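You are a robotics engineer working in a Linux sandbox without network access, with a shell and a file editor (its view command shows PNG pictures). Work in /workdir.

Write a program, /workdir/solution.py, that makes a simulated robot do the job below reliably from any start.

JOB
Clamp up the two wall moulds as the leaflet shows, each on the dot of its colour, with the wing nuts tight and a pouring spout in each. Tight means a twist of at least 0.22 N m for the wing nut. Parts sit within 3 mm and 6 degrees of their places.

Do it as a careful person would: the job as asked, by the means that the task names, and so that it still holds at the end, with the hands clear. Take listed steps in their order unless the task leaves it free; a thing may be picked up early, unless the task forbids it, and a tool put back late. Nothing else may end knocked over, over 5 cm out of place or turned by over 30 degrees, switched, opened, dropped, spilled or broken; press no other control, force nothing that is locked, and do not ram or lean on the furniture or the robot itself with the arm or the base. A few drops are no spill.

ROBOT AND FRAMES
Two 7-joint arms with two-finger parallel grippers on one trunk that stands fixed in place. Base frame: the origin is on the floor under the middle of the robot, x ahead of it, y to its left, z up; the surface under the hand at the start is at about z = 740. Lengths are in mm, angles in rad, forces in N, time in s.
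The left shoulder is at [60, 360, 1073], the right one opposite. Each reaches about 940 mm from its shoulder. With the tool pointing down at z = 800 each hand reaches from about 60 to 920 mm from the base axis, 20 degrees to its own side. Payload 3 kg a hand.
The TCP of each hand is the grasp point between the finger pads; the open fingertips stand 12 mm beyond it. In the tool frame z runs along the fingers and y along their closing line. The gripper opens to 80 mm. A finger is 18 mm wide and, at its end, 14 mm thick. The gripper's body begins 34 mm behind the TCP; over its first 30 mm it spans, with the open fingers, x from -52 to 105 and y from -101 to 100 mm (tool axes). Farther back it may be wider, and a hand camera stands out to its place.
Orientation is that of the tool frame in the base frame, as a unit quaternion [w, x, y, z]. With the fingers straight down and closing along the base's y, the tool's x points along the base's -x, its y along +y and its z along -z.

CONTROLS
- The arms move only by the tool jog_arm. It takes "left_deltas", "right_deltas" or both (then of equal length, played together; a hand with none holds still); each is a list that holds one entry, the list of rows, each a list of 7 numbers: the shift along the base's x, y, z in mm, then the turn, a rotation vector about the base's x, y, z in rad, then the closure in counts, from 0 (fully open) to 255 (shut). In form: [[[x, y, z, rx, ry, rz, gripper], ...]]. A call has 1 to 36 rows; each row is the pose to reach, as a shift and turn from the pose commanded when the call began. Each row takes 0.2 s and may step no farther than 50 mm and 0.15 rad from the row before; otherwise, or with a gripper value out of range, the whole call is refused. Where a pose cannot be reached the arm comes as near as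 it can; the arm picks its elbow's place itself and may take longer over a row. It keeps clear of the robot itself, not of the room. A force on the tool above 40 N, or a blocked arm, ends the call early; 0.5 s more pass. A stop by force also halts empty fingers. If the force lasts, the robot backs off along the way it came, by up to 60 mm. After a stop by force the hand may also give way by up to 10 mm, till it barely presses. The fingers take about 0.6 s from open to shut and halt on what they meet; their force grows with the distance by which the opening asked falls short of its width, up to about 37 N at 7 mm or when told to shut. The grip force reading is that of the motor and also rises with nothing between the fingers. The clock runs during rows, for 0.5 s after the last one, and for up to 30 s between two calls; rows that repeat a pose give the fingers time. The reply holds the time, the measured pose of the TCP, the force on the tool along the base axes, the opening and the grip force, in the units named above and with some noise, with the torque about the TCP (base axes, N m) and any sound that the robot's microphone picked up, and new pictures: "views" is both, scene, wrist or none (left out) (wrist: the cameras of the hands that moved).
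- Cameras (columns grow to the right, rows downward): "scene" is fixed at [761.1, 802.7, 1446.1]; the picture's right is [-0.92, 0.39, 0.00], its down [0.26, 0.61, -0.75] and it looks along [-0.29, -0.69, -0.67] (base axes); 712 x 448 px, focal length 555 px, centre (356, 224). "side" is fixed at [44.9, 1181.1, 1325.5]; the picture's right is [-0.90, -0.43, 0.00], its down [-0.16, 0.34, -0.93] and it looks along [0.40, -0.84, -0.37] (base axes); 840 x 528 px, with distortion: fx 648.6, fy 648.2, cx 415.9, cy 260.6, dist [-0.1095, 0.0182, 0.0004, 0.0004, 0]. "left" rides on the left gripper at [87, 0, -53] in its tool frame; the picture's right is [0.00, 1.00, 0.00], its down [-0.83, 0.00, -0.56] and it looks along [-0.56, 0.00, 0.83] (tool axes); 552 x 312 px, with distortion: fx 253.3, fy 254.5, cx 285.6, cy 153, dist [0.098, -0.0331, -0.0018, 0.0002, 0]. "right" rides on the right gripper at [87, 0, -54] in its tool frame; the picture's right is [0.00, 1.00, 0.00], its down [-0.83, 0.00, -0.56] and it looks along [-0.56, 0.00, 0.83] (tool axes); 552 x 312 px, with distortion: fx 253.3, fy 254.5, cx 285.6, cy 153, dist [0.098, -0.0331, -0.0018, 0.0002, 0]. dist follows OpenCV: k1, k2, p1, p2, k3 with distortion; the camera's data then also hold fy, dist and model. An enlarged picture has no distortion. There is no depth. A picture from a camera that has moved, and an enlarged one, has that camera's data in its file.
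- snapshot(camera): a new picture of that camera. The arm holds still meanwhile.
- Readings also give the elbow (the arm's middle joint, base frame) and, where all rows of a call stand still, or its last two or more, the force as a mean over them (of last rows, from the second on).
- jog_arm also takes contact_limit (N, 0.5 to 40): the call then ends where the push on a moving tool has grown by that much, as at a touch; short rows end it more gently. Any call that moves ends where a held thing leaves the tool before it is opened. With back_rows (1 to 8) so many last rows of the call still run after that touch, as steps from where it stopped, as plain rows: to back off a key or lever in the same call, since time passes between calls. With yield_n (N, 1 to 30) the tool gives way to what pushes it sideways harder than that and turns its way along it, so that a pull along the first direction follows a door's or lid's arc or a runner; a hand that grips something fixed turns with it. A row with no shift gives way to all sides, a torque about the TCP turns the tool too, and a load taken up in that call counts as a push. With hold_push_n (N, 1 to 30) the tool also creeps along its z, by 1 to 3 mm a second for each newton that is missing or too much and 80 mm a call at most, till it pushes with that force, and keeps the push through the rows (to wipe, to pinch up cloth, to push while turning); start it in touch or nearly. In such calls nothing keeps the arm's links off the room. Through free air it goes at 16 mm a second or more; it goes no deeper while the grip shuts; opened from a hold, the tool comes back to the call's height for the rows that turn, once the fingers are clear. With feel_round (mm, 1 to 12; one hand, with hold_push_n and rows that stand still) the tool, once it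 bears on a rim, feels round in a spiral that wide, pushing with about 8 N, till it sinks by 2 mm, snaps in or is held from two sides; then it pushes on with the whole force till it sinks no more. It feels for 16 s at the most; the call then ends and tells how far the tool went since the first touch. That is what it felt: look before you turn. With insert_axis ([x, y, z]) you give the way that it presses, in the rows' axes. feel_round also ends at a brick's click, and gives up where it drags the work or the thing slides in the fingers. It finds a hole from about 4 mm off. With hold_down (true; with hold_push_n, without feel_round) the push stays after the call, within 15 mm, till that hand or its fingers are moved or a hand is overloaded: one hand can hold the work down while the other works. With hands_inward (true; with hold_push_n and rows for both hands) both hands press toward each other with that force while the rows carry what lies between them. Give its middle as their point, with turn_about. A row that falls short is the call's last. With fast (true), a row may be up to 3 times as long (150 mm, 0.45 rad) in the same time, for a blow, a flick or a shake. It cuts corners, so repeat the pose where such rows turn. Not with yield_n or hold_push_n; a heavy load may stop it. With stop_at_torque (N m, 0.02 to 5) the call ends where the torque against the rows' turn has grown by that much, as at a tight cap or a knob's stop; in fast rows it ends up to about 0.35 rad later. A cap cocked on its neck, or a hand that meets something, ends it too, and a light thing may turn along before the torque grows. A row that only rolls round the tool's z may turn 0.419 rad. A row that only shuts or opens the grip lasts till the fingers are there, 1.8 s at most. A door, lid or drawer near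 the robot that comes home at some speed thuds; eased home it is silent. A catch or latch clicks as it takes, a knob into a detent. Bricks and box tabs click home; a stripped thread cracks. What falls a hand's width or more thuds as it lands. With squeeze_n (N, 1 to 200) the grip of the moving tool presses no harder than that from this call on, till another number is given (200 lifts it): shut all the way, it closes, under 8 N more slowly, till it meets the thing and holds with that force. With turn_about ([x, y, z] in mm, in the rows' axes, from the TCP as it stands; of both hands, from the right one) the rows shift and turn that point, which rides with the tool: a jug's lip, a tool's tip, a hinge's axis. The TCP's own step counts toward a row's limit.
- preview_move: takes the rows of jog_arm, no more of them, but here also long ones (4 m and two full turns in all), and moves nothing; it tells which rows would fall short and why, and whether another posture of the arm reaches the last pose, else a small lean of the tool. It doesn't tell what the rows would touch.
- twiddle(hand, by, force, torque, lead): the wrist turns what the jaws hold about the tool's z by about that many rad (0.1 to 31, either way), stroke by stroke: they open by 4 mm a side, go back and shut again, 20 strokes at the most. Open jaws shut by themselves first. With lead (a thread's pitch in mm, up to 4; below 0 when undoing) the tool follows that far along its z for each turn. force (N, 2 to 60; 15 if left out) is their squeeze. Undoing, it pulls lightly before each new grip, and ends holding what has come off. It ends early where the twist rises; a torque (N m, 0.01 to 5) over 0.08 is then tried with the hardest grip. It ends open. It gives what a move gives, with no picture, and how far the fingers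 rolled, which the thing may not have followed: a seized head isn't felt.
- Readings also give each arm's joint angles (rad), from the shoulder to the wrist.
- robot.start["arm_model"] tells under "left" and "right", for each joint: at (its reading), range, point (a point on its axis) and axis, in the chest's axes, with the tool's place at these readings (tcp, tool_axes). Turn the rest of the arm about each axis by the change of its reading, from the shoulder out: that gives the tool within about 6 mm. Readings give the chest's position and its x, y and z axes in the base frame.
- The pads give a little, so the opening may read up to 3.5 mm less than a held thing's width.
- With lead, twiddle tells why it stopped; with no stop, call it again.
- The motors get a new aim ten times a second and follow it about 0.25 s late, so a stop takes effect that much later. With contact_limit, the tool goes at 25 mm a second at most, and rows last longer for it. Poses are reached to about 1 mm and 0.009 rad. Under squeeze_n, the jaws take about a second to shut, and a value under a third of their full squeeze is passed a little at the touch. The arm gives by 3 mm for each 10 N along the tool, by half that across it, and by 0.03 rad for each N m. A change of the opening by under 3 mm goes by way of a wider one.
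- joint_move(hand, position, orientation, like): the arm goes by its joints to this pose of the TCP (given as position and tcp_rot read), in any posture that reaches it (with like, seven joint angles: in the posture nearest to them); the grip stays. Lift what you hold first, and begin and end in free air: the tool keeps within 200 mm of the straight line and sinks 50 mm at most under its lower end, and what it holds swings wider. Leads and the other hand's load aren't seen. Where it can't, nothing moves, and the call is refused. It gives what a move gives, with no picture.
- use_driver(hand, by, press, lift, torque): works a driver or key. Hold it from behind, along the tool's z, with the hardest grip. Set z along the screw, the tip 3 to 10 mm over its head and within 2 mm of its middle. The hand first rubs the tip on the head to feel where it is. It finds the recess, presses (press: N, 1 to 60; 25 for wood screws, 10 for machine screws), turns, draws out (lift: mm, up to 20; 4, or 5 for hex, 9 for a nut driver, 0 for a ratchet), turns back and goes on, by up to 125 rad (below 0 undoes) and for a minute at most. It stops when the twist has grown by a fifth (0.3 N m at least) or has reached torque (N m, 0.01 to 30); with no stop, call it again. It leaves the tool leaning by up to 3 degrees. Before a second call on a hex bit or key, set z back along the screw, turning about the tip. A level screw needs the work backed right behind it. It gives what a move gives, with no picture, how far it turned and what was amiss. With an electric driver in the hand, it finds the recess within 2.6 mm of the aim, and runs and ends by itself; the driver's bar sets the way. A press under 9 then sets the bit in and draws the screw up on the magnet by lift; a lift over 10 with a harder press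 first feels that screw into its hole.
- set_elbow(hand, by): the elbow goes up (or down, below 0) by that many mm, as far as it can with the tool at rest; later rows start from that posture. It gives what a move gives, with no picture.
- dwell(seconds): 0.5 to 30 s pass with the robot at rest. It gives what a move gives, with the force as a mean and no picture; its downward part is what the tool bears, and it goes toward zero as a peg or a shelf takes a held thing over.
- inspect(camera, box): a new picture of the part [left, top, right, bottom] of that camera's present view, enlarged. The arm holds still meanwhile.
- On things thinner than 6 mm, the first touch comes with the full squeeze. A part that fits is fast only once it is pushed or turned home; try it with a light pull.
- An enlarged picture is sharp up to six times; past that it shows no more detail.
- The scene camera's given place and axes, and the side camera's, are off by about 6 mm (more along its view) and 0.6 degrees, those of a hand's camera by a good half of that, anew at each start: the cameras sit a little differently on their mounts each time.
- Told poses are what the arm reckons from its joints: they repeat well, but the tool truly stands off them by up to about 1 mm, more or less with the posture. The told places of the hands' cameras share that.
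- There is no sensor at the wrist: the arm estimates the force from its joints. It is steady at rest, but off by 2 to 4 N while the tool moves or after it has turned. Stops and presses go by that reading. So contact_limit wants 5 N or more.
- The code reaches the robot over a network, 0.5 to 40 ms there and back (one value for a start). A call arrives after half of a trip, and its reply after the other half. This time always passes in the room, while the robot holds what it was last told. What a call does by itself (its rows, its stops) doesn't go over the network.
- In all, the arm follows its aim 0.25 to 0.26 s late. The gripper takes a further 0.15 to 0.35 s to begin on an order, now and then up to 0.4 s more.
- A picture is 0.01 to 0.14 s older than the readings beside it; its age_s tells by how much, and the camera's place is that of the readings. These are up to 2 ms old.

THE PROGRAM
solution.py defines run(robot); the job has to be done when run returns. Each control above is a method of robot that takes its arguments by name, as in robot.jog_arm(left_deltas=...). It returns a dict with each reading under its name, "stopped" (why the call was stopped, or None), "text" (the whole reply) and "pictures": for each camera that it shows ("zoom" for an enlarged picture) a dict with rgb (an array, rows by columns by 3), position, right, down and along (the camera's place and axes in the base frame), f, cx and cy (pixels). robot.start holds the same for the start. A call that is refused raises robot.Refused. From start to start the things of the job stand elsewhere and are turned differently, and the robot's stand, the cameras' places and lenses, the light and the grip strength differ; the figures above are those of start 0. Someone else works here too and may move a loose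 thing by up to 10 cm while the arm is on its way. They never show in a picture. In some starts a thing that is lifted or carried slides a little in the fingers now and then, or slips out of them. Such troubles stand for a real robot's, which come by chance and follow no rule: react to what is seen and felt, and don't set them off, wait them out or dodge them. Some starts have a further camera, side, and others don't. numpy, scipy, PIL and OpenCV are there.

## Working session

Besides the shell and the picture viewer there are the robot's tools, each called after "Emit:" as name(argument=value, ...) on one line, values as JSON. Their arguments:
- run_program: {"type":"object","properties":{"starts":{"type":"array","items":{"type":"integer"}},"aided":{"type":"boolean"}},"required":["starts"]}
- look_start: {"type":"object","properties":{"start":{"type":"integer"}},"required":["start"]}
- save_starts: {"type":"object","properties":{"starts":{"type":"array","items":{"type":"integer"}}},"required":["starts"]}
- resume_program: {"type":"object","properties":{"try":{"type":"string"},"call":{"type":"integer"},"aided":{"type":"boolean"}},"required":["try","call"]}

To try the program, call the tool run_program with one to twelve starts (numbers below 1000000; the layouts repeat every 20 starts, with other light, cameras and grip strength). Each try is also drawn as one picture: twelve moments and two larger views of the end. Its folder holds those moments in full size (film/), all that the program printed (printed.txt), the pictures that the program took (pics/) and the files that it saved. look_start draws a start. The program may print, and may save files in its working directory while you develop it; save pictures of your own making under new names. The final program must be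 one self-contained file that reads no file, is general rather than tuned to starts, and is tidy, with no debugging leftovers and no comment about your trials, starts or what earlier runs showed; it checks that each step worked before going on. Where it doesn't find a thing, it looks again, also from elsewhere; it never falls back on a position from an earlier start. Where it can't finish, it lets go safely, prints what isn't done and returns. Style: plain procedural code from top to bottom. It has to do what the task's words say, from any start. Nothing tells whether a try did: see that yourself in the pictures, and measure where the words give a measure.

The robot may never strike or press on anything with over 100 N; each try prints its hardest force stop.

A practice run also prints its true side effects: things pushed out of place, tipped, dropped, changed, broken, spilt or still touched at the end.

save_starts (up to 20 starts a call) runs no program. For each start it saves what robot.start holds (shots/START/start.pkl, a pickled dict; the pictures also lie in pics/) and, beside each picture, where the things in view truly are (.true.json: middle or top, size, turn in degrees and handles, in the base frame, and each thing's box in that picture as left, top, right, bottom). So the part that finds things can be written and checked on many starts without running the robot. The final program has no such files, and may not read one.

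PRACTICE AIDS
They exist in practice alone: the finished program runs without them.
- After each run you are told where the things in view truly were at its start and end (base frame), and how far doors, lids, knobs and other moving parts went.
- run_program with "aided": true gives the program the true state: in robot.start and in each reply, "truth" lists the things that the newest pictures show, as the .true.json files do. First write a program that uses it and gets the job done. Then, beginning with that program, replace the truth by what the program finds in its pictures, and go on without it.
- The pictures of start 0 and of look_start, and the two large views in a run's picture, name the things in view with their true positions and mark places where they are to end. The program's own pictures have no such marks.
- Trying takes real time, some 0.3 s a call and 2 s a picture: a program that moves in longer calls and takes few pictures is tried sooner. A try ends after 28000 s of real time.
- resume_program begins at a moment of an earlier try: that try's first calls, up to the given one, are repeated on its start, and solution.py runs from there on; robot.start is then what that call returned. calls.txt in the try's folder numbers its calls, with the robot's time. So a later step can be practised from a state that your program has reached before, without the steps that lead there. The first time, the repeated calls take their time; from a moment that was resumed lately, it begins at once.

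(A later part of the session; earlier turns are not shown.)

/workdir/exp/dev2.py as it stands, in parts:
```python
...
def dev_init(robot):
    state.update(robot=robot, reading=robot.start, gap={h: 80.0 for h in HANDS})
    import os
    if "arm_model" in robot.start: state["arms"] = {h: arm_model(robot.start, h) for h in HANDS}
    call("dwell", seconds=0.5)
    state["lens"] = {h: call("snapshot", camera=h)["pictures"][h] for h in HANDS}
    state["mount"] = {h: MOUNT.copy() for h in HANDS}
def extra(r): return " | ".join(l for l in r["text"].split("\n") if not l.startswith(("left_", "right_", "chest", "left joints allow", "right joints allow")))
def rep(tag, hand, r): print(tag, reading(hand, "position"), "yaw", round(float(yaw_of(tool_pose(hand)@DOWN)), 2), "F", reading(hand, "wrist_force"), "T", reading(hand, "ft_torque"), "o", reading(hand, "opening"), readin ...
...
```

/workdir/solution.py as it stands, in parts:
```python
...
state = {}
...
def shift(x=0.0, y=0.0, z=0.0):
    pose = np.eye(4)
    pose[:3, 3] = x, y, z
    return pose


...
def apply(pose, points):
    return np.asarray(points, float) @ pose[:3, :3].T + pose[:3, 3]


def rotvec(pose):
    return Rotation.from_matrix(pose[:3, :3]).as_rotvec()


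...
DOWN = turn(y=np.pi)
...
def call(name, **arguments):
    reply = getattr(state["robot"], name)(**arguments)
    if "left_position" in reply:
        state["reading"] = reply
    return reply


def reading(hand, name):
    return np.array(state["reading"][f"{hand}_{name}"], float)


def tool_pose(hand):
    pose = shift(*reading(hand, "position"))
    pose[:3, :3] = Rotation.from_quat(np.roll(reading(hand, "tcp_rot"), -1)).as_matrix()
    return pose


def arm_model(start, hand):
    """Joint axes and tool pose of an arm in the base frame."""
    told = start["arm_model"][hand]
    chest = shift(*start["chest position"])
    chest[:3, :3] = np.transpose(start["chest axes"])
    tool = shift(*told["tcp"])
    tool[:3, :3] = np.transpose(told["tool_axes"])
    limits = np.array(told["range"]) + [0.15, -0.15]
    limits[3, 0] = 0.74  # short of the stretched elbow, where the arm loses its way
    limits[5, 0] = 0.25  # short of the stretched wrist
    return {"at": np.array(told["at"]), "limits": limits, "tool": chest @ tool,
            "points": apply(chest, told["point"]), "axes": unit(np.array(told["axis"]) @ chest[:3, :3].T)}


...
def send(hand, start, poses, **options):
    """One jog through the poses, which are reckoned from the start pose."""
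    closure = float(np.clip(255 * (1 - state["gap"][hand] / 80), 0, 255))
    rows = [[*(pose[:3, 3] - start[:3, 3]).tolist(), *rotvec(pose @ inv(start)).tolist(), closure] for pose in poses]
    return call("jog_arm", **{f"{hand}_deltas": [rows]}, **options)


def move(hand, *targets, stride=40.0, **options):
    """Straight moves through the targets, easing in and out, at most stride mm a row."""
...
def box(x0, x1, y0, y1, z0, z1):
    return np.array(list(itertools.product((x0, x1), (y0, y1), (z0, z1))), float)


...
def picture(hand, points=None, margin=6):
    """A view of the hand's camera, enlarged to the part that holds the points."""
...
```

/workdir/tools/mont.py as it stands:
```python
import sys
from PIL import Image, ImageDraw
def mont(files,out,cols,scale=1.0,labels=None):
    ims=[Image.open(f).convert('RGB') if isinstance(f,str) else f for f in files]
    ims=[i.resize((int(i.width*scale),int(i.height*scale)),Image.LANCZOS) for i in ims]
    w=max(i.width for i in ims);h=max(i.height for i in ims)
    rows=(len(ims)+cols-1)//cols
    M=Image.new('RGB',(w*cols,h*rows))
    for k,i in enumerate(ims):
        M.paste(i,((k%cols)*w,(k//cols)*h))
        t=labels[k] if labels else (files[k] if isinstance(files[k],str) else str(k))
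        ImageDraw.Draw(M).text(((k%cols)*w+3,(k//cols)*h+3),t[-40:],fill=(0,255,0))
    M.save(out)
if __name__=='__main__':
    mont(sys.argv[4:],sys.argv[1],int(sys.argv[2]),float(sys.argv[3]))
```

Emit:
run_program(starts=[0], aided=true)

```text
start 0: the program ran to its end; ended at 216 s after 146 calls; force stops 0; side effects: mould nut is still touched; picture: runs/006_start0/film.png
truly, at the start (base frame, mm): clamp plate middle [695.0, 45.0, 787.0], turned -90.0 degrees; keyed mould half middle [632.0, 401.0, 758.0], turned -84.0 degrees; holed mould half middle [686.0, 282.0, 760.0], turned -111.0 degrees; pouring spout middle [455.0, 90.0, 763.0], turned -10.0 degrees; keyed mould half middle [770.0, -271.0, 762.0], turned -60.0 degrees; holed mould half middle [644.0, -303.0, 757.0], turned 95.0 degrees; pouring spout middle [468.0, 389.0, 763.0], turned -84.0 degrees; clamp bar middle [494.0, -89.0, 756.0], turned -4.0 degrees; wing nut middle [705.0, -167.0, 761.0], turned 145.0 degrees; wing nut middle [791.0, -112.0, 761.0], turned 125.0 degrees; wing nut middle [619.0, -191.0, 761.0], turned 82.0 degrees; moulding work board middle [655.0, 45.0, 758.0], turned -90.0 degrees
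truly, at the end (base frame, mm): clamp plate middle [695.0, 45.0, 787.0], turned -90.0 degrees; keyed mould half middle [695.0, 103.0, 776.0], turned -90.0 degrees; holed mould half middle [694.0, 104.0, 792.0], turned -90.0 degrees; pouring spout middle [455.0, 90.0, 763.0], turned -10.0 degrees; keyed mould half middle [695.0, -13.0, 776.0], turned -90.0 degrees; holed mould half middle [695.0, -13.0, 792.0], turned 90.0 degrees; pouring spout middle [468.0, 389.0, 763.0], turned -84.0 degrees; clamp bar middle [694.0, 45.0, 807.0], turned 90.0 degrees; wing nut middle [705.0, -167.0, 761.0], turned 145.0 degrees; wing nut middle [791.0, -112.0, 761.0], turned 125.0 degrees; wing nut middle [694.0, -71.0, 829.0], turned 179.0 degrees; moulding work board middle [655.0, 45.0, 758.0], turned -90.0 degrees; moulding leaflet middle [932.0, 27.0, 873.0], turned -88.0 degrees; yellow plug middle [390.0, 658.0, 746.0], turned -91.0 degrees; red plug middle [342.0, 675.0, 746.0], turned -91.0 degrees; blue plug middle [390.0, 692.0, 746.0], turned -91.0 degrees
.28 -0.27 -0.01] o 54.9 37.4 clock: 158.3
  end [ 0.67 -0.29  0.68] [ 0.33 -0.26  0.3 ]
open [694.9 104.3 798.7] yaw -1.56 F [-0.9  0.5  0.1] T [-0.09 -0.12  0.01] o 67.0 0.0 clock: 160.6
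placed [-58.38   0.21  32.38] yaw 0.42 tilt 0.41 0.8726415094339622
seen bar [494.21 -88.66 750.72] yaw -3.83 tilt 4.49 0.91
down [493.7 -88.7 763.1] yaw -0.06 F [ 1.1  0.5 -2.4] T [ 0.   -0.03 -0.01] o 79.9 0.0 clock: 174.1
   want [493.29 -88.8  762.68]
grip [493.2 -88.4 763.1] yaw -0.06 F [ 0.6  1.1 -1.4] T [-0.12 -0.1  -0.03] o 49.8 36.5 clock: 175.7
lift [492.6 -89.  879.5] yaw -0.07 F [ 2.2  0.3 -3. ] T [-0.1   0.07 -0.32] o 49.8 37.4 clock: 177.3
held [-0.16  0.24 12.6 ] rot [1.74 0.14 0.18] 0.82 want [ 0.  0. 12.] rot [0. 0. 0.]
plate [694.12  44.61 752.95] yaw -89.32 tilt 0.30 0.55
  off [-0.19 -0.09  0.91] [ 0.28 -0.18  0.16] 0.82 [-0.08  0.25 12.57] rot [1.47 0.12 0.15]
  off [-0.13  0.14 -0.49] [0.38 0.55 0.19] 0.82 [-0.1   0.28 12.64] rot [1.11 0.18 0.13]
  off [0.24 0.07 0.35] [-0.11 -0.23  0.19] 0.82 [-0.12  0.27 12.61] rot [1.27 0.15 0.13]
lower [695.2  45.3 814.5] yaw 1.58 F [-0.2  0.3  4. ] T [-0.11  0.04  0.2 ] o 49.8 37.7 clock: 192.1
  end [ 0.75 -0.28 -1.05] [-0.27  0.08 -0.15]
open [694.7  45.  812.3] yaw 1.58 F [-1.4  0.4  0.7] T [-0.02 -0.13  0.1 ] o 61.9 0.1 clock: 193.2
placed [ 0.23  0.34 51.96] yaw -179.02 tilt 1.17 0.7707509881422925
seen nut [ 619.08 -191.4   752.45] yaw 82.82 tilt 0.19 0.83
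down [ 619.1 -191.3  765.8] yaw 1.44 F [1.8 0.1 0.2] T [-0.03  0.08 -0.14] o 79.7 0.0 clock: 201.9
   want [ 619.04 -191.4   765.45]
grip [ 619.1 -191.3  765.7] yaw 1.44 F [2.  0.1 0.6] T [ 0.    0.13 -0.17] o 15.0 37.4 clock: 203.2
lift [ 618.8 -191.5  879.5] yaw 1.43 F [ 1.8  0.8 -1.2] T [-0.07  0.08 -0.1 ] o 15.0 37.8 clock: 204.7
held [ 0.15  0.29 13.24] rot [-0.04  0.19  0.04] 0.94 want [ 0.  0. 13.] rot [0. 0. 0.]
plate [693.64  45.24 748.17] yaw -89.63 tilt 0.30 0.45
  off [-1.3  -0.62  0.15] [ 0.3  -0.01 -0.31] 0.9 [ 0.29  0.39 13.17] rot [-0.44  0.14  0.16]
  off [0.07 0.01 0.02] [-0.17  0.17  0.25] 0.89 [ 0.27  0.39 13.17] rot [-0.45  0.11  0.13]
  off [0.02 0.41 0.02] [ 0.21  0.04 -0.09] 0.92 [ 0.27  0.42 13.17] rot [-0.57  0.11  0.05]
lower [694.6 -70.9 833.3] yaw -3.14 F [ 0.8 -1.3  0.2] T [ 0.1   0.14 -0.01] o 15.0 37.1 clock: 216.0 | stopped in row 11 (right hand): the force on the tool changed by as much as was asked; the commanded pose now lies on the row's line, as far along as the tool got
  end [-0.14  0.18  4.4 ] [ 0.33 -0.03 -0.08]
```

```bash
cd /workdir; head -n -14 runs/006_start0/printed.txt; tail -4 runs/006_start0/calls.txt
```

```text
right 4 [694.32  45.3  751.46] yaw -89.44 tilt 0.17 [-0.93 -0.55 -0.91] [ 0.53  0.21 -0.52]
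left 4 [695.57  45.35 751.78] yaw -89.75 tilt 0.07 [1.04 0.81 1.39] [-0.09  0.18  0.1 ]
{'left': [[0.00031, -0.82614, -0.56346, 87.64172], [0.99999, -0.00173, 0.00309, 0.81459], [-0.00353, -0.56346, 0.82614, -51.91001], [0.0, 0.0, 0.0, 1.0]], 'right': [[0.00959, -0.83217, -0.55444, 85.66919], [0.99995, 0.0091, 0.00364, -0.55015], [0.00202, -0.55445, 0.83222, -54.21247], [0.0, 0.0, 0.0, 1.0]]}
seen pink keyed half [633.43 399.24 747.56] yaw -83.39 tilt 9.03 0.88
down [633.5 401.6 762.8] yaw -1.46 F [-0.3  0.1  0.2] T [-0.13 -0.01  0.07] o 80.1 0.0 clock: 62.4
   want [633.42 401.6  762.38]
grip [633.4 401.6 762.8] yaw -1.46 F [-1.  -0.1  0.3] T [-0.1  -0.02  0.05] o 54.6 37.5 clock: 64.3
lift [632.2 401.3 879.6] yaw -1.46 F [-0.3  1.9  0.5] T [-0.12  0.   -0.04] o 54.6 37.3 clock: 65.8
held [-0.9   0.07 15.53] rot [ 0.31 -0.26  0.38] 0.8 want [ 0.  0. 15.] rot [0. 0. 0.]
plate [695.67  45.37 751.61] yaw -89.99 tilt 0.26 0.59
  off [-0.37 -0.27  0.11] [-0.09  0.19  0.04] 0.76 [-0.89  0.04 15.52] rot [ 0.5  -0.25  0.43]
  off [ 0.26  0.83 -0.45] [-0.11  0.16  0.06] 0.75 [-0.9   0.05 15.51] rot [ 0.5  -0.27  0.43]
  off [ 0.29 -0.53  0.02] [-0.26 -0.14 -0.39] 0.74 [-0.91  0.01 15.53] rot [ 0.58 -0.31  0.46]
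lower [695.3 103.1 781. ] yaw -1.57 F [-1.8 -2.9 -0.2] T [-0.05 -0.18  0.21] o 54.6 37.2 clock: 76.4 | stopped in row 15 (left hand): the force on the tool changed by as much as was asked; the commanded pose now lies on the row's line, as far along as the tool got
  end [ 1.22 -0.36 -0.01] [-0.18 -0.18 -0.39]
open [694.6 104.5 780.9] yaw -1.57 F [-0.7 -0.8 -0.9] T [ 0.07 -0.15  0.1 ] o 66.6 0.1 clock: 77.8
placed [-58.13   0.41  13.85] yaw -0.09 tilt 0.40 0.8422535211267606
seen blue keyed half [ 769.75 -270.52  750.58] yaw -59.08 tilt 0.09 0.85
down [ 769.6 -270.8  765.8] yaw 2.11 F [ 1.4 -1.2  1.2] T [0.11 0.15 0.14] o 80.1 0.1 clock: 92.4
   want [ 769.73 -270.52  765.58]
grip [ 769.7 -270.6  766. ] yaw 2.12 F [ 0.5 -0.1 -0.1] T [-0.05  0.04  0.07] o 54.6 36.4 clock: 94.0
lift [ 770.1 -271.1  879.9] yaw 2.09 F [ 1.2 -0.6 -1.5] T [ 0.01  0.2  -0.07] o 54.6 37.2 clock: 95.6
held [-1.05  0.46 15.01] rot [   0.22   -0.34 -179.9 ] 0.78 want [ 0. -0. 15.] rot [  0.   0. 180.]
plate [694.76  45.72 752.13] yaw -89.66 tilt 0.42 0.51
  off [-0.41 -0.08  0.17] [0.3  0.26 0.25] 0.76 [-1.06  0.49 15.01] rot [   0.24   -0.61 -179.95]
  off [0.04 0.42 0.19] [-0.34 -0.1  -0.2 ] 0.71 [-1.02  0.48 15.01] rot [   0.08   -0.51 -179.97]
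  off [-0.83 -0.53 -0.16] [ 0.03 -0.27  0.36] 0.76 [-1.05  0.53 15.02] rot [ -0.15   0.69 179.98]
lower [695.2 -13.  780.2] yaw 1.58 F [-3.5 -2.6  4.4] T [-0.02  0.12  0.2 ] o 54.6 37.0 clock: 106.2
  end [-0.42 -0.44 -0.61] [ 0.05 -0.16  0.32]
open [695.1 -13.2 777.4] yaw 1.58 F [-0.9 -0.6  0. ] T [-0.11  0.07  0.09] o 66.6 0.0 clock: 107.7
placed [57.29  0.12 13.08] yaw 0.28 tilt 0.24 0.828169014084507
seen blue holed half [ 644.56 -301.34  748.67] yaw 95.04 tilt 10.29 0.96
down [ 644.2 -303.8  763.7] yaw 1.66 F [-1.4 -0.8 -0.6] T [ 0.17 -0.13 -0.04] o 79.6 0.1 clock: 116.2
   want [ 644.53 -304.02  763.43]
grip [ 644.2 -303.9  763.6] yaw 1.66 F [-0.8 -0.9 -0.6] T [ 0.13 -0.06 -0.01] o 54.9 37.0 clock: 117.8
lift [ 644.2 -304.   879.7] yaw 1.66 F [-1.3 -0.8 -2.1] T [ 0.06 -0.09 -0.25] o 54.9 36.8 clock: 119.4
held [-0.27  0.37 15.36] rot [-0.22 -0.98  0.17] 0.95 want [ 0.  0. 15.] rot [0. 0. 0.]
plate [693.82  45.63 752.25] yaw -89.35 tilt 0.22 0.47
  off [-0.23 -0.53 -0.12] [ 0.07  0.22 -0.09] 0.92 [-0.27  0.43 15.45] rot [-0.4  -0.81  0.06]
  off [0.41 0.51 0.71] [ 0.16  0.15 -0.01] 0.9 [-0.29  0.47 15.42] rot [-0.5  -0.87 -0.01]
  off [-0.39 -0.44 -1.01] [ 0.11  0.26 -0.08] 0.92 [-0.21  0.44 15.45] rot [-0.45 -0.77  0.05]
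lower [695.3 -12.9 799.1] yaw 1.58 F [ 1.1 -0.4  3.1] T [-0.09  0.04  0.09] o 54.9 36.4 clock: 129.4
  end [-0.5  -0.32 -0.55] [-0.01  0.02 -0.21]
open [695.5 -12.7 795.8] yaw 1.58 F [ 0.7  1.8 -0.2] T [-0.11  0.23  0.1 ] o 67.0 0.1 clock: 130.6
placed [57.49  0.48 31.91] yaw -179.55 tilt 0.66 0.8915094339622641
seen pink holed half [686.53 282.19 751.91] yaw -110.63 tilt 0.18 1.0
down [686.8 282.9 766.9] yaw -1.93 F [ 1.  -0.4  0.9] T [ 0.03  0.11 -0.01] o 79.6 0.1 clock: 145.6
   want [686.54 282.14 766.91]
grip [686.8 282.9 766.8] yaw -1.93 F [ 1.1 -0.2  0.7] T [ 0.04  0.05 -0.02] o 54.9 37.2 clock: 147.3
lift [685.1 281.6 879.4] yaw -1.95 F [ 0.2  0.2 -0.5] T [-0.05 -0.06 -0.13] o 54.9 37.0 clock: 148.8
held [-1.35  0.43 15.06] rot [-0.87 -0.2   0.09] 0.99 want [ 0.  0. 15.] rot [0. 0. 0.]
plate [695.71  45.76 750.94] yaw -89.72 tilt 0.25 0.6
  off [-0.79  1.05  0.1 ] [ 0.32 -0.23 -0.15] 0.91 [-1.33  0.44 14.96] rot [-0.87 -0.42  0.1 ]
  off [ 0.02  0.45 -0.01] [-0.08  0.06 -0.08] 0.89 [-1.26  0.49 14.99] rot [-0.96 -0.33  0.05]
  off [ 0.56 -0.82  0.69] [-0.12  0.03  0.38] 0.87 [-1.3   0.47 14.99] rot [-0.91 -0.34  0.08]
lower [695.  104.3 798.7] yaw -1.56 F [-1.3  1.1  4.9] T [-0.28 -0.27 -0.01] o 54.9 37.4 clock: 158.3
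  end [ 0.67 -0.29  0.68] [ 0.33 -0.26  0.3 ]
open [694.9 104.3 798.7] yaw -1.56 F [-0.9  0.5  0.1] T [-0.09 -0.12  0.01] o 67.0 0.0 clock: 160.6
placed [-58.38   0.21  32.38] yaw 0.42 tilt 0.41 0.8726415094339622
seen bar [494.21 -88.66 750.72] yaw -3.83 tilt 4.49 0.91
down [493.7 -88.7 763.1] yaw -0.06 F [ 1.1  0.5 -2.4] T [ 0.   -0.03 -0.01] o 79.9 0.0 clock: 174.1
   want [493.29 -88.8  762.68]
grip [493.2 -88.4 763.1] yaw -0.06 F [ 0.6  1.1 -1.4] T [-0.12 -0.1  -0.03] o 49.8 36.5 clock: 175.7
lift [492.6 -89.  879.5] yaw -0.07 F [ 2.2  0.3 -3. ] T [-0.1   0.07 -0.32] o 49.8 37.4 clock: 177.3
held [-0.16  0.24 12.6 ] rot [1.74 0.14 0.18] 0.82 want [ 0.  0. 12.] rot [0. 0. 0.]
plate [694.12  44.61 752.95] yaw -89.32 tilt 0.30 0.55
  off [-0.19 -0.09  0.91] [ 0.28 -0.18  0.16] 0.82 [-0.08  0.25 12.57] rot [1.47 0.12 0.15]
  off [-0.13  0.14 -0.49] [0.38 0.55 0.19] 0.82 [-0.1   0.28 12.64] rot [1.11 0.18 0.13]
  off [0.24 0.07 0.35] [-0.11 -0.23  0.19] 0.82 [-0.12  0.27 12.61] rot [1.27 0.15 0.13]
lower [695.2  45.3 814.5] yaw 1.58 F [-0.2  0.3  4. ] T [-0.11  0.04  0.2 ] o 49.8 37.7 clock: 192.1
  end [ 0.75 -0.28 -1.05] [-0.27  0.08 -0.15]
143 212.2 s inspect
144 213.2 s jog_arm
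145 213.2 s inspect
146 216.0 s jog_arm
```

```bash
cd /workdir; python3 - <<'E'
import pickle
d=pickle.load(open('shots/0/start.pkl','rb'))
m=open('runs/006_start0/printed.txt').read().split('\n')[2]
open('exp/const0.py','w').write("\nSTART0="+repr({k:d[k] for k in('arm_model','chest position','chest axes')})+"\nMOUNT0="+m+"\n")
E
sed -i 's/    if "arm_model" in robot.start: state\["arms"\] = .*/    state["arms"] = {h: arm_model(robot.start if "arm_model" in robot.start else START0, h) for h in HANDS}/' exp/dev2.py
cat > exp/e3.py <<'E'

def run(robot):
    dev_init(robot); state["mount"] = {h: np.array(m) for h, m in MOUNT0.items()}
    print("arm_model" in robot.start)
    hand = "left"; move(hand, shift(600, 400, 900) @ DOWN); T = np.eye(4)
    def p(t): print(t, reading(hand, "position") - [600, 400, 900], (1000 * rotvec(tool_pose(hand) @ DOWN)).round(), reading(hand, "wrist_force"), reading(hand, "ft_torque"))
    p("moved")
    for s in (.5, .5, 2, 5): call("dwell", seconds=s); p("dwell")
    for k in range(3): send(hand, T, [T]); p("zero")
    for k in range(4): send(hand, T, [shift(y=0.05)]); p("y+.05")
    for k in range(4): send(hand, T, [shift(y=0.3)]); p("y+.3")
    for k in range(4): send(hand, T, [shift(z=-1)]); p("z-1")
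    for k in range(3): send(hand, T, [shift(z=-5), shift(z=-10)]); p("z-10")
    hand = "right"; state["gap"][hand] = 0
    rep("start", hand, call("dwell", seconds=.5))
    rep("push", hand, send(hand, T, [T] * 5, hold_push_n=5))
    rep("tw", hand, call("twiddle", hand=hand, by=6.3, force=30, lead=1))
    rep("dw", hand, call("dwell", seconds=.5))
    picture(hand, apply(tool_pose(hand), box(-20,20,-20,20,-10,20)))
E
cat src/*.py exp/dev2.py exp/const0.py exp/e3.py > solution.py
```

```text
(no output)
```

Emit:
resume_program(try="006_start0", call=146, aided=true)

```text
start 0: the program ran to its end; ended at 272 s after 31 calls; force stops 0; side effects: none; picture: runs/007_start0/film.png
truly, at the start (base frame, mm): clamp plate middle [695.0, 45.0, 787.0], turned -90.0 degrees; keyed mould half middle [632.0, 401.0, 758.0], turned -84.0 degrees; holed mould half middle [686.0, 282.0, 760.0], turned -111.0 degrees; pouring spout middle [455.0, 90.0, 763.0], turned -10.0 degrees; keyed mould half middle [770.0, -271.0, 762.0], turned -60.0 degrees; holed mould half middle [644.0, -303.0, 757.0], turned 95.0 degrees; pouring spout middle [468.0, 389.0, 763.0], turned -84.0 degrees; clamp bar middle [494.0, -89.0, 756.0], turned -4.0 degrees; wing nut middle [705.0, -167.0, 761.0], turned 145.0 degrees; wing nut middle [791.0, -112.0, 761.0], turned 125.0 degrees; wing nut middle [619.0, -191.0, 761.0], turned 82.0 degrees; moulding work board middle [655.0, 45.0, 758.0], turned -90.0 degrees
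truly, at the end (base frame, mm): clamp plate middle [694.0, 45.0, 787.0], turned -90.0 degrees; keyed mould half middle [694.0, 103.0, 776.0], turned -90.0 degrees; holed mould half middle [694.0, 104.0, 792.0], turned -90.0 degrees; pouring spout middle [455.0, 90.0, 763.0], turned -10.0 degrees; keyed mould half middle [694.0, -13.0, 776.0], turned -91.0 degrees; holed mould half middle [694.0, -13.0, 792.0], turned 90.0 degrees; pouring spout middle [468.0, 389.0, 763.0], turned -84.0 degrees; clamp bar middle [694.0, 45.0, 807.0], turned 90.0 degrees; wing nut middle [705.0, -167.0, 761.0], turned 145.0 degrees; wing nut middle [791.0, -112.0, 761.0], turned 125.0 degrees; wing nut middle [694.0, -71.0, 828.0], turned -156.0 degrees; moulding work board middle [655.0, 45.0, 758.0], turned -90.0 degrees; moulding leaflet middle [932.0, 27.0, 873.0], turned -88.0 degrees; yellow lead middle [669.0, 657.0, 742.0]; red lead middle [621.0, 674.0, 742.0]; blue lead middle [669.0, 691.0, 742.0]
True
moved [-0.1  0.4 -0.5] [0. 2. 0.] [ 4.8 -2.6  0.4] [ 0.68 -0.21  0.17]
dwell [-0.1 -0.1 -0.5] [0. 2. 0.] [ 4.8 -2.4  0.3] [ 0.67 -0.22  0.15]
dwell [-0.1 -0.1 -0.5] [0. 2. 0.] [ 4.7 -2.2  0.5] [ 0.66 -0.25  0.16]
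dwell [-0.1 -0.1 -0.5] [0. 2. 0.] [ 4.8 -2.3 -0.1] [ 0.66 -0.24  0.14]
dwell [-0.2 -0.1 -0.5] [0. 2. 0.] [ 5.1 -2.   0.1] [ 0.61 -0.2   0.13]
zero [-0.1 -0.1 -0.5] [0. 2. 0.] [ 5. -2.  0.] [ 0.63 -0.19  0.13]
zero [-0.1 -0.1 -0.5] [0. 2. 0.] [ 5.2 -1.9  0.1] [ 0.62 -0.17  0.12]
zero [-0.1 -0.1 -0.5] [0. 2. 0.] [ 5.2 -1.8  0.2] [ 0.62 -0.16  0.12]
y+.05 [-0.1 -0.1 -0.5] [0. 2. 0.] [ 5.5 -1.7  0.3] [ 0.62 -0.12  0.12]
y+.05 [-0.1 -0.1 -0.4] [0. 2. 0.] [ 5.1 -1.9  0.5] [ 0.61 -0.16  0.13]
y+.05 [-0.1 -0.1 -0.5] [0. 2. 0.] [ 5.  -2.2  0.7] [ 0.62 -0.16  0.12]
y+.05 [-0.1 -0.1 -0.4] [0. 2. 0.] [ 5.2 -2.2  0.7] [ 0.61 -0.16  0.13]
y+.3 [0.4 0.8 0.6] [0. 2. 0.] [ 5.2 -3.1  1.4] [ 0.72 -0.18  0.04]
y+.3 [0.4 0.7 0.5] [0. 2. 0.] [ 4.9 -3.2  1.6] [ 0.72 -0.19  0.05]
y+.3 [0.4 0.7 0.5] [0. 2. 0.] [ 4.8 -3.1  1.6] [ 0.7  -0.18  0.05]
y+.3 [-0.3  2.1  0.3] [0. 2. 0.] [ 4.9 -2.1  1.5] [ 0.66 -0.22  0.03]
z-1 [ 0.   2.1 -0.6] [0. 2. 0.] [ 4.9 -2.2  1.7] [ 0.65 -0.18  0.08]
z-1 [-0.1  2.2 -1.8] [0. 2. 0.] [ 5.3 -1.5  2.1] [ 0.66 -0.18  0.16]
z-1 [-0.2  2.1 -2.9] [0. 2. 0.] [ 5.2 -1.7  1.8] [ 0.68 -0.17  0.14]
z-1 [-0.1  2.1 -4. ] [0. 2. 0.] [ 4.9 -2.2  2.2] [ 0.77 -0.2   0.12]
z-10 [ -0.1   1.5 -13.9] [0. 2. 0.] [ 4.3 -1.9  2. ] [ 0.67 -0.17  0.15]
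z-10 [ -0.3   1.3 -24. ] [0. 2. 0.] [ 5.5 -2.5  1.4] [ 0.74 -0.16  0.2 ]
z-10 [ -0.3   1.2 -33.8] [0. 2. 0.] [ 5.4 -2.   1.8] [ 0.77 -0.01  0.16]
start [694.3 -70.9 833.1] yaw -3.14 F [-0.1 -0.4  1.2] T [-0.06  0.09 -0.02] o 15.0 36.5 clock: 244.4
push [694.3 -70.9 833.1] yaw -3.14 F [-1.4 -1.3  4.8] T [-0.04  0.12 -0.02] o 15.0 37.4 clock: 246.0
tw [693.7 -70.8 831.4] yaw -0.02 F [-5.7  4.2 -3.3] T [-0.75 -0.56  0.39] o 44.4 0.1 clock: 270.5 | fingers rolled: 6.301 | strokes: 3
dw [693.7 -70.8 831.4] yaw -0.02 F [-5.6  4.3 -3.5] T [-0.75 -0.57  0.38] o 44.4 0.0 clock: 271.5
```

```bash
cd /workdir; ls runs; head -12 runs/007*/printed.txt; ls runs/007*/pics
```

```text
002_start0
003_start0
004_start0
005_start0
006_start0
007_start0
True
moved [-0.1  0.4 -0.5] [0. 2. 0.] [ 4.8 -2.6  0.4] [ 0.68 -0.21  0.17]
dwell [-0.1 -0.1 -0.5] [0. 2. 0.] [ 4.8 -2.4  0.3] [ 0.67 -0.22  0.15]
dwell [-0.1 -0.1 -0.5] [0. 2. 0.] [ 4.7 -2.2  0.5] [ 0.66 -0.25  0.16]
dwell [-0.1 -0.1 -0.5] [0. 2. 0.] [ 4.8 -2.3 -0.1] [ 0.66 -0.24  0.14]
dwell [-0.2 -0.1 -0.5] [0. 2. 0.] [ 5.1 -2.   0.1] [ 0.61 -0.2   0.13]
zero [-0.1 -0.1 -0.5] [0. 2. 0.] [ 5. -2.  0.] [ 0.63 -0.19  0.13]
zero [-0.1 -0.1 -0.5] [0. 2. 0.] [ 5.2 -1.9  0.1] [ 0.62 -0.17  0.12]
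zero [-0.1 -0.1 -0.5] [0. 2. 0.] [ 5.2 -1.8  0.2] [ 0.62 -0.16  0.12]
y+.05 [-0.1 -0.1 -0.5] [0. 2. 0.] [ 5.5 -1.7  0.3] [ 0.62 -0.12  0.12]
y+.05 [-0.1 -0.1 -0.4] [0. 2. 0.] [ 5.1 -1.9  0.5] [ 0.61 -0.16  0.13]
y+.05 [-0.1 -0.1 -0.5] [0. 2. 0.] [ 5.  -2.2  0.7] [ 0.62 -0.16  0.12]
178_left.json
178_left.png
179_right.json
179_right.png
210_zoom.json
210_zoom.png
```

```bash
cd /workdir
cat > exp/e4.py <<'E'

def nut_truth(r): return [(t["centre"], t["yaw"], t["tilt"]) for t in r.get("truth", []) if t["name"] == "clamp plate" or t["name"] == "wing nut" and t["centre"][2] > 800]
def run(robot):
    dev_init(robot); state["mount"] = {h: np.array(m) for h, m in MOUNT0.items()}
    hand = "right"; state["gap"][hand] = 0; t0 = time.time()
    for k in range(5):
        r = call("twiddle", hand=hand, by=12.6, force=30, lead=1, torque=0.35); rep("tw", hand, r)
        print(nut_truth(call("inspect", camera=hand, box=[190, 200, 380, 310])), time.time() - t0)
        if "stop" in extra(r) or r["stopped"] or float(r["fingers rolled"]) < 12: break
    print({k: v for k, v in r.items() if not k.startswith(("left", "right", "text", "truth"))})
E
cat src/*.py exp/dev2.py exp/const0.py exp/e4.py > solution.py
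```

```text
(no output)
```

Emit:
resume_program(try="006_start0", call=146, aided=true)

```text
start 0: the program ran to its end; ended at 471 s after 13 calls; force stops 0; side effects: none; picture: runs/008_start0/film.png
truly, at the start (base frame, mm): clamp plate middle [695.0, 45.0, 787.0], turned -90.0 degrees; keyed mould half middle [632.0, 401.0, 758.0], turned -84.0 degrees; holed mould half middle [686.0, 282.0, 760.0], turned -111.0 degrees; pouring spout middle [455.0, 90.0, 763.0], turned -10.0 degrees; keyed mould half middle [770.0, -271.0, 762.0], turned -60.0 degrees; holed mould half middle [644.0, -303.0, 757.0], turned 95.0 degrees; pouring spout middle [468.0, 389.0, 763.0], turned -84.0 degrees; clamp bar middle [494.0, -89.0, 756.0], turned -4.0 degrees; wing nut middle [705.0, -167.0, 761.0], turned 145.0 degrees; wing nut middle [791.0, -112.0, 761.0], turned 125.0 degrees; wing nut middle [619.0, -191.0, 761.0], turned 82.0 degrees; moulding work board middle [655.0, 45.0, 758.0], turned -90.0 degrees
truly, at the end (base frame, mm): clamp plate middle [694.0, 45.0, 787.0], turned -90.0 degrees; keyed mould half middle [694.0, 103.0, 776.0], turned -90.0 degrees; holed mould half middle [694.0, 103.0, 792.0], turned -90.0 degrees; pouring spout middle [455.0, 90.0, 763.0], turned -10.0 degrees; keyed mould half middle [694.0, -13.0, 776.0], turned -91.0 degrees; holed mould half middle [694.0, -13.0, 792.0], turned 89.0 degrees; pouring spout middle [468.0, 389.0, 763.0], turned -84.0 degrees; clamp bar middle [694.0, 45.0, 807.0], turned 90.0 degrees; wing nut middle [705.0, -167.0, 761.0], turned 145.0 degrees; wing nut middle [791.0, -112.0, 761.0], turned 125.0 degrees; wing nut middle [694.0, -71.0, 827.0], turned 146.0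 degrees; moulding work board middle [655.0, 45.0, 758.0], turned -90.0 degrees; moulding leaflet middle [932.0, 27.0, 873.0], turned -88.0 degrees; yellow plug middle [390.0, 658.0, 746.0], turned -91.0 degrees; red plug middle [342.0, 675.0, 746.0], turned -91.0 degrees; blue plug middle [390.0, 692.0, 746.0], turned -91.0 degrees
tw [694.  -71.  830.8] yaw -0.04 F [-4.6  4.3 -3.2] T [-0.76 -0.48  0.31] o 44.4 0.1 clock: 266.7 | fingers rolled: 12.601 | strokes: 5
[([694.0, 45.0, 787.0], -90.0, 0), ([694.0, -71.0, 827.0], -159.0, 0)] 87.33585524559021
tw [693.3 -71.1 830.3] yaw -0.07 F [-5.7  5.2 -4.3] T [-0.85 -0.62  0.28] o 23.5 0.1 clock: 317.5 | fingers rolled: 12.601 | strokes: 6
[([694.0, 45.0, 787.0], -90.0, 0), ([694.0, -71.0, 827.0], 153.0, 0)] 180.16978311538696
tw [693.2 -71.  829.4] yaw -0.12 F [-5.5  5.1 -2.8] T [-0.84 -0.58  0.32] o 23.5 0.0 clock: 368.9 | fingers rolled: 12.601 | strokes: 6
[([694.0, 45.0, 787.0], -90.0, 0), ([694.0, -71.0, 827.0], 150.0, 0)] 275.01818656921387
tw [693.7 -71.3 828.8] yaw -0.15 F [-5.8  5.6 -3.5] T [-0.93 -0.62  0.35] o 23.5 0.0 clock: 419.8 | fingers rolled: 12.601 | strokes: 6
[([694.0, 45.0, 787.0], -90.0, 0), ([694.0, -71.0, 827.0], 148.0, 0)] 359.0835654735565
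tw [693.3 -71.6 827.9] yaw -0.19 F [-5.5  5.2 -2.7] T [-0.98 -0.55  0.34] o 23.5 0.1 clock: 470.5 | fingers rolled: 12.601 | strokes: 6
[([694.0, 45.0, 787.0], -90.0, 0), ([694.0, -71.0, 827.0], 146.0, 0)] 454.8750846385956
{'stopped': None, 'clock': 470.5, 'chest position': [-0.2, 0.0, 1072.9], 'chest axes': [[1.0, 0.0, 0.0], [0.0, 1.0, 0.0], [0.0, 0.0, 1.0]], 'fingers rolled': 12.601, 'strokes': 6, 'pictures': {}}
```

```bash
cd /workdir; python3 tools/mont.py view/a.png 3 0.8 runs/008*/pics/*zoom.png
```

```text
(no output)
```

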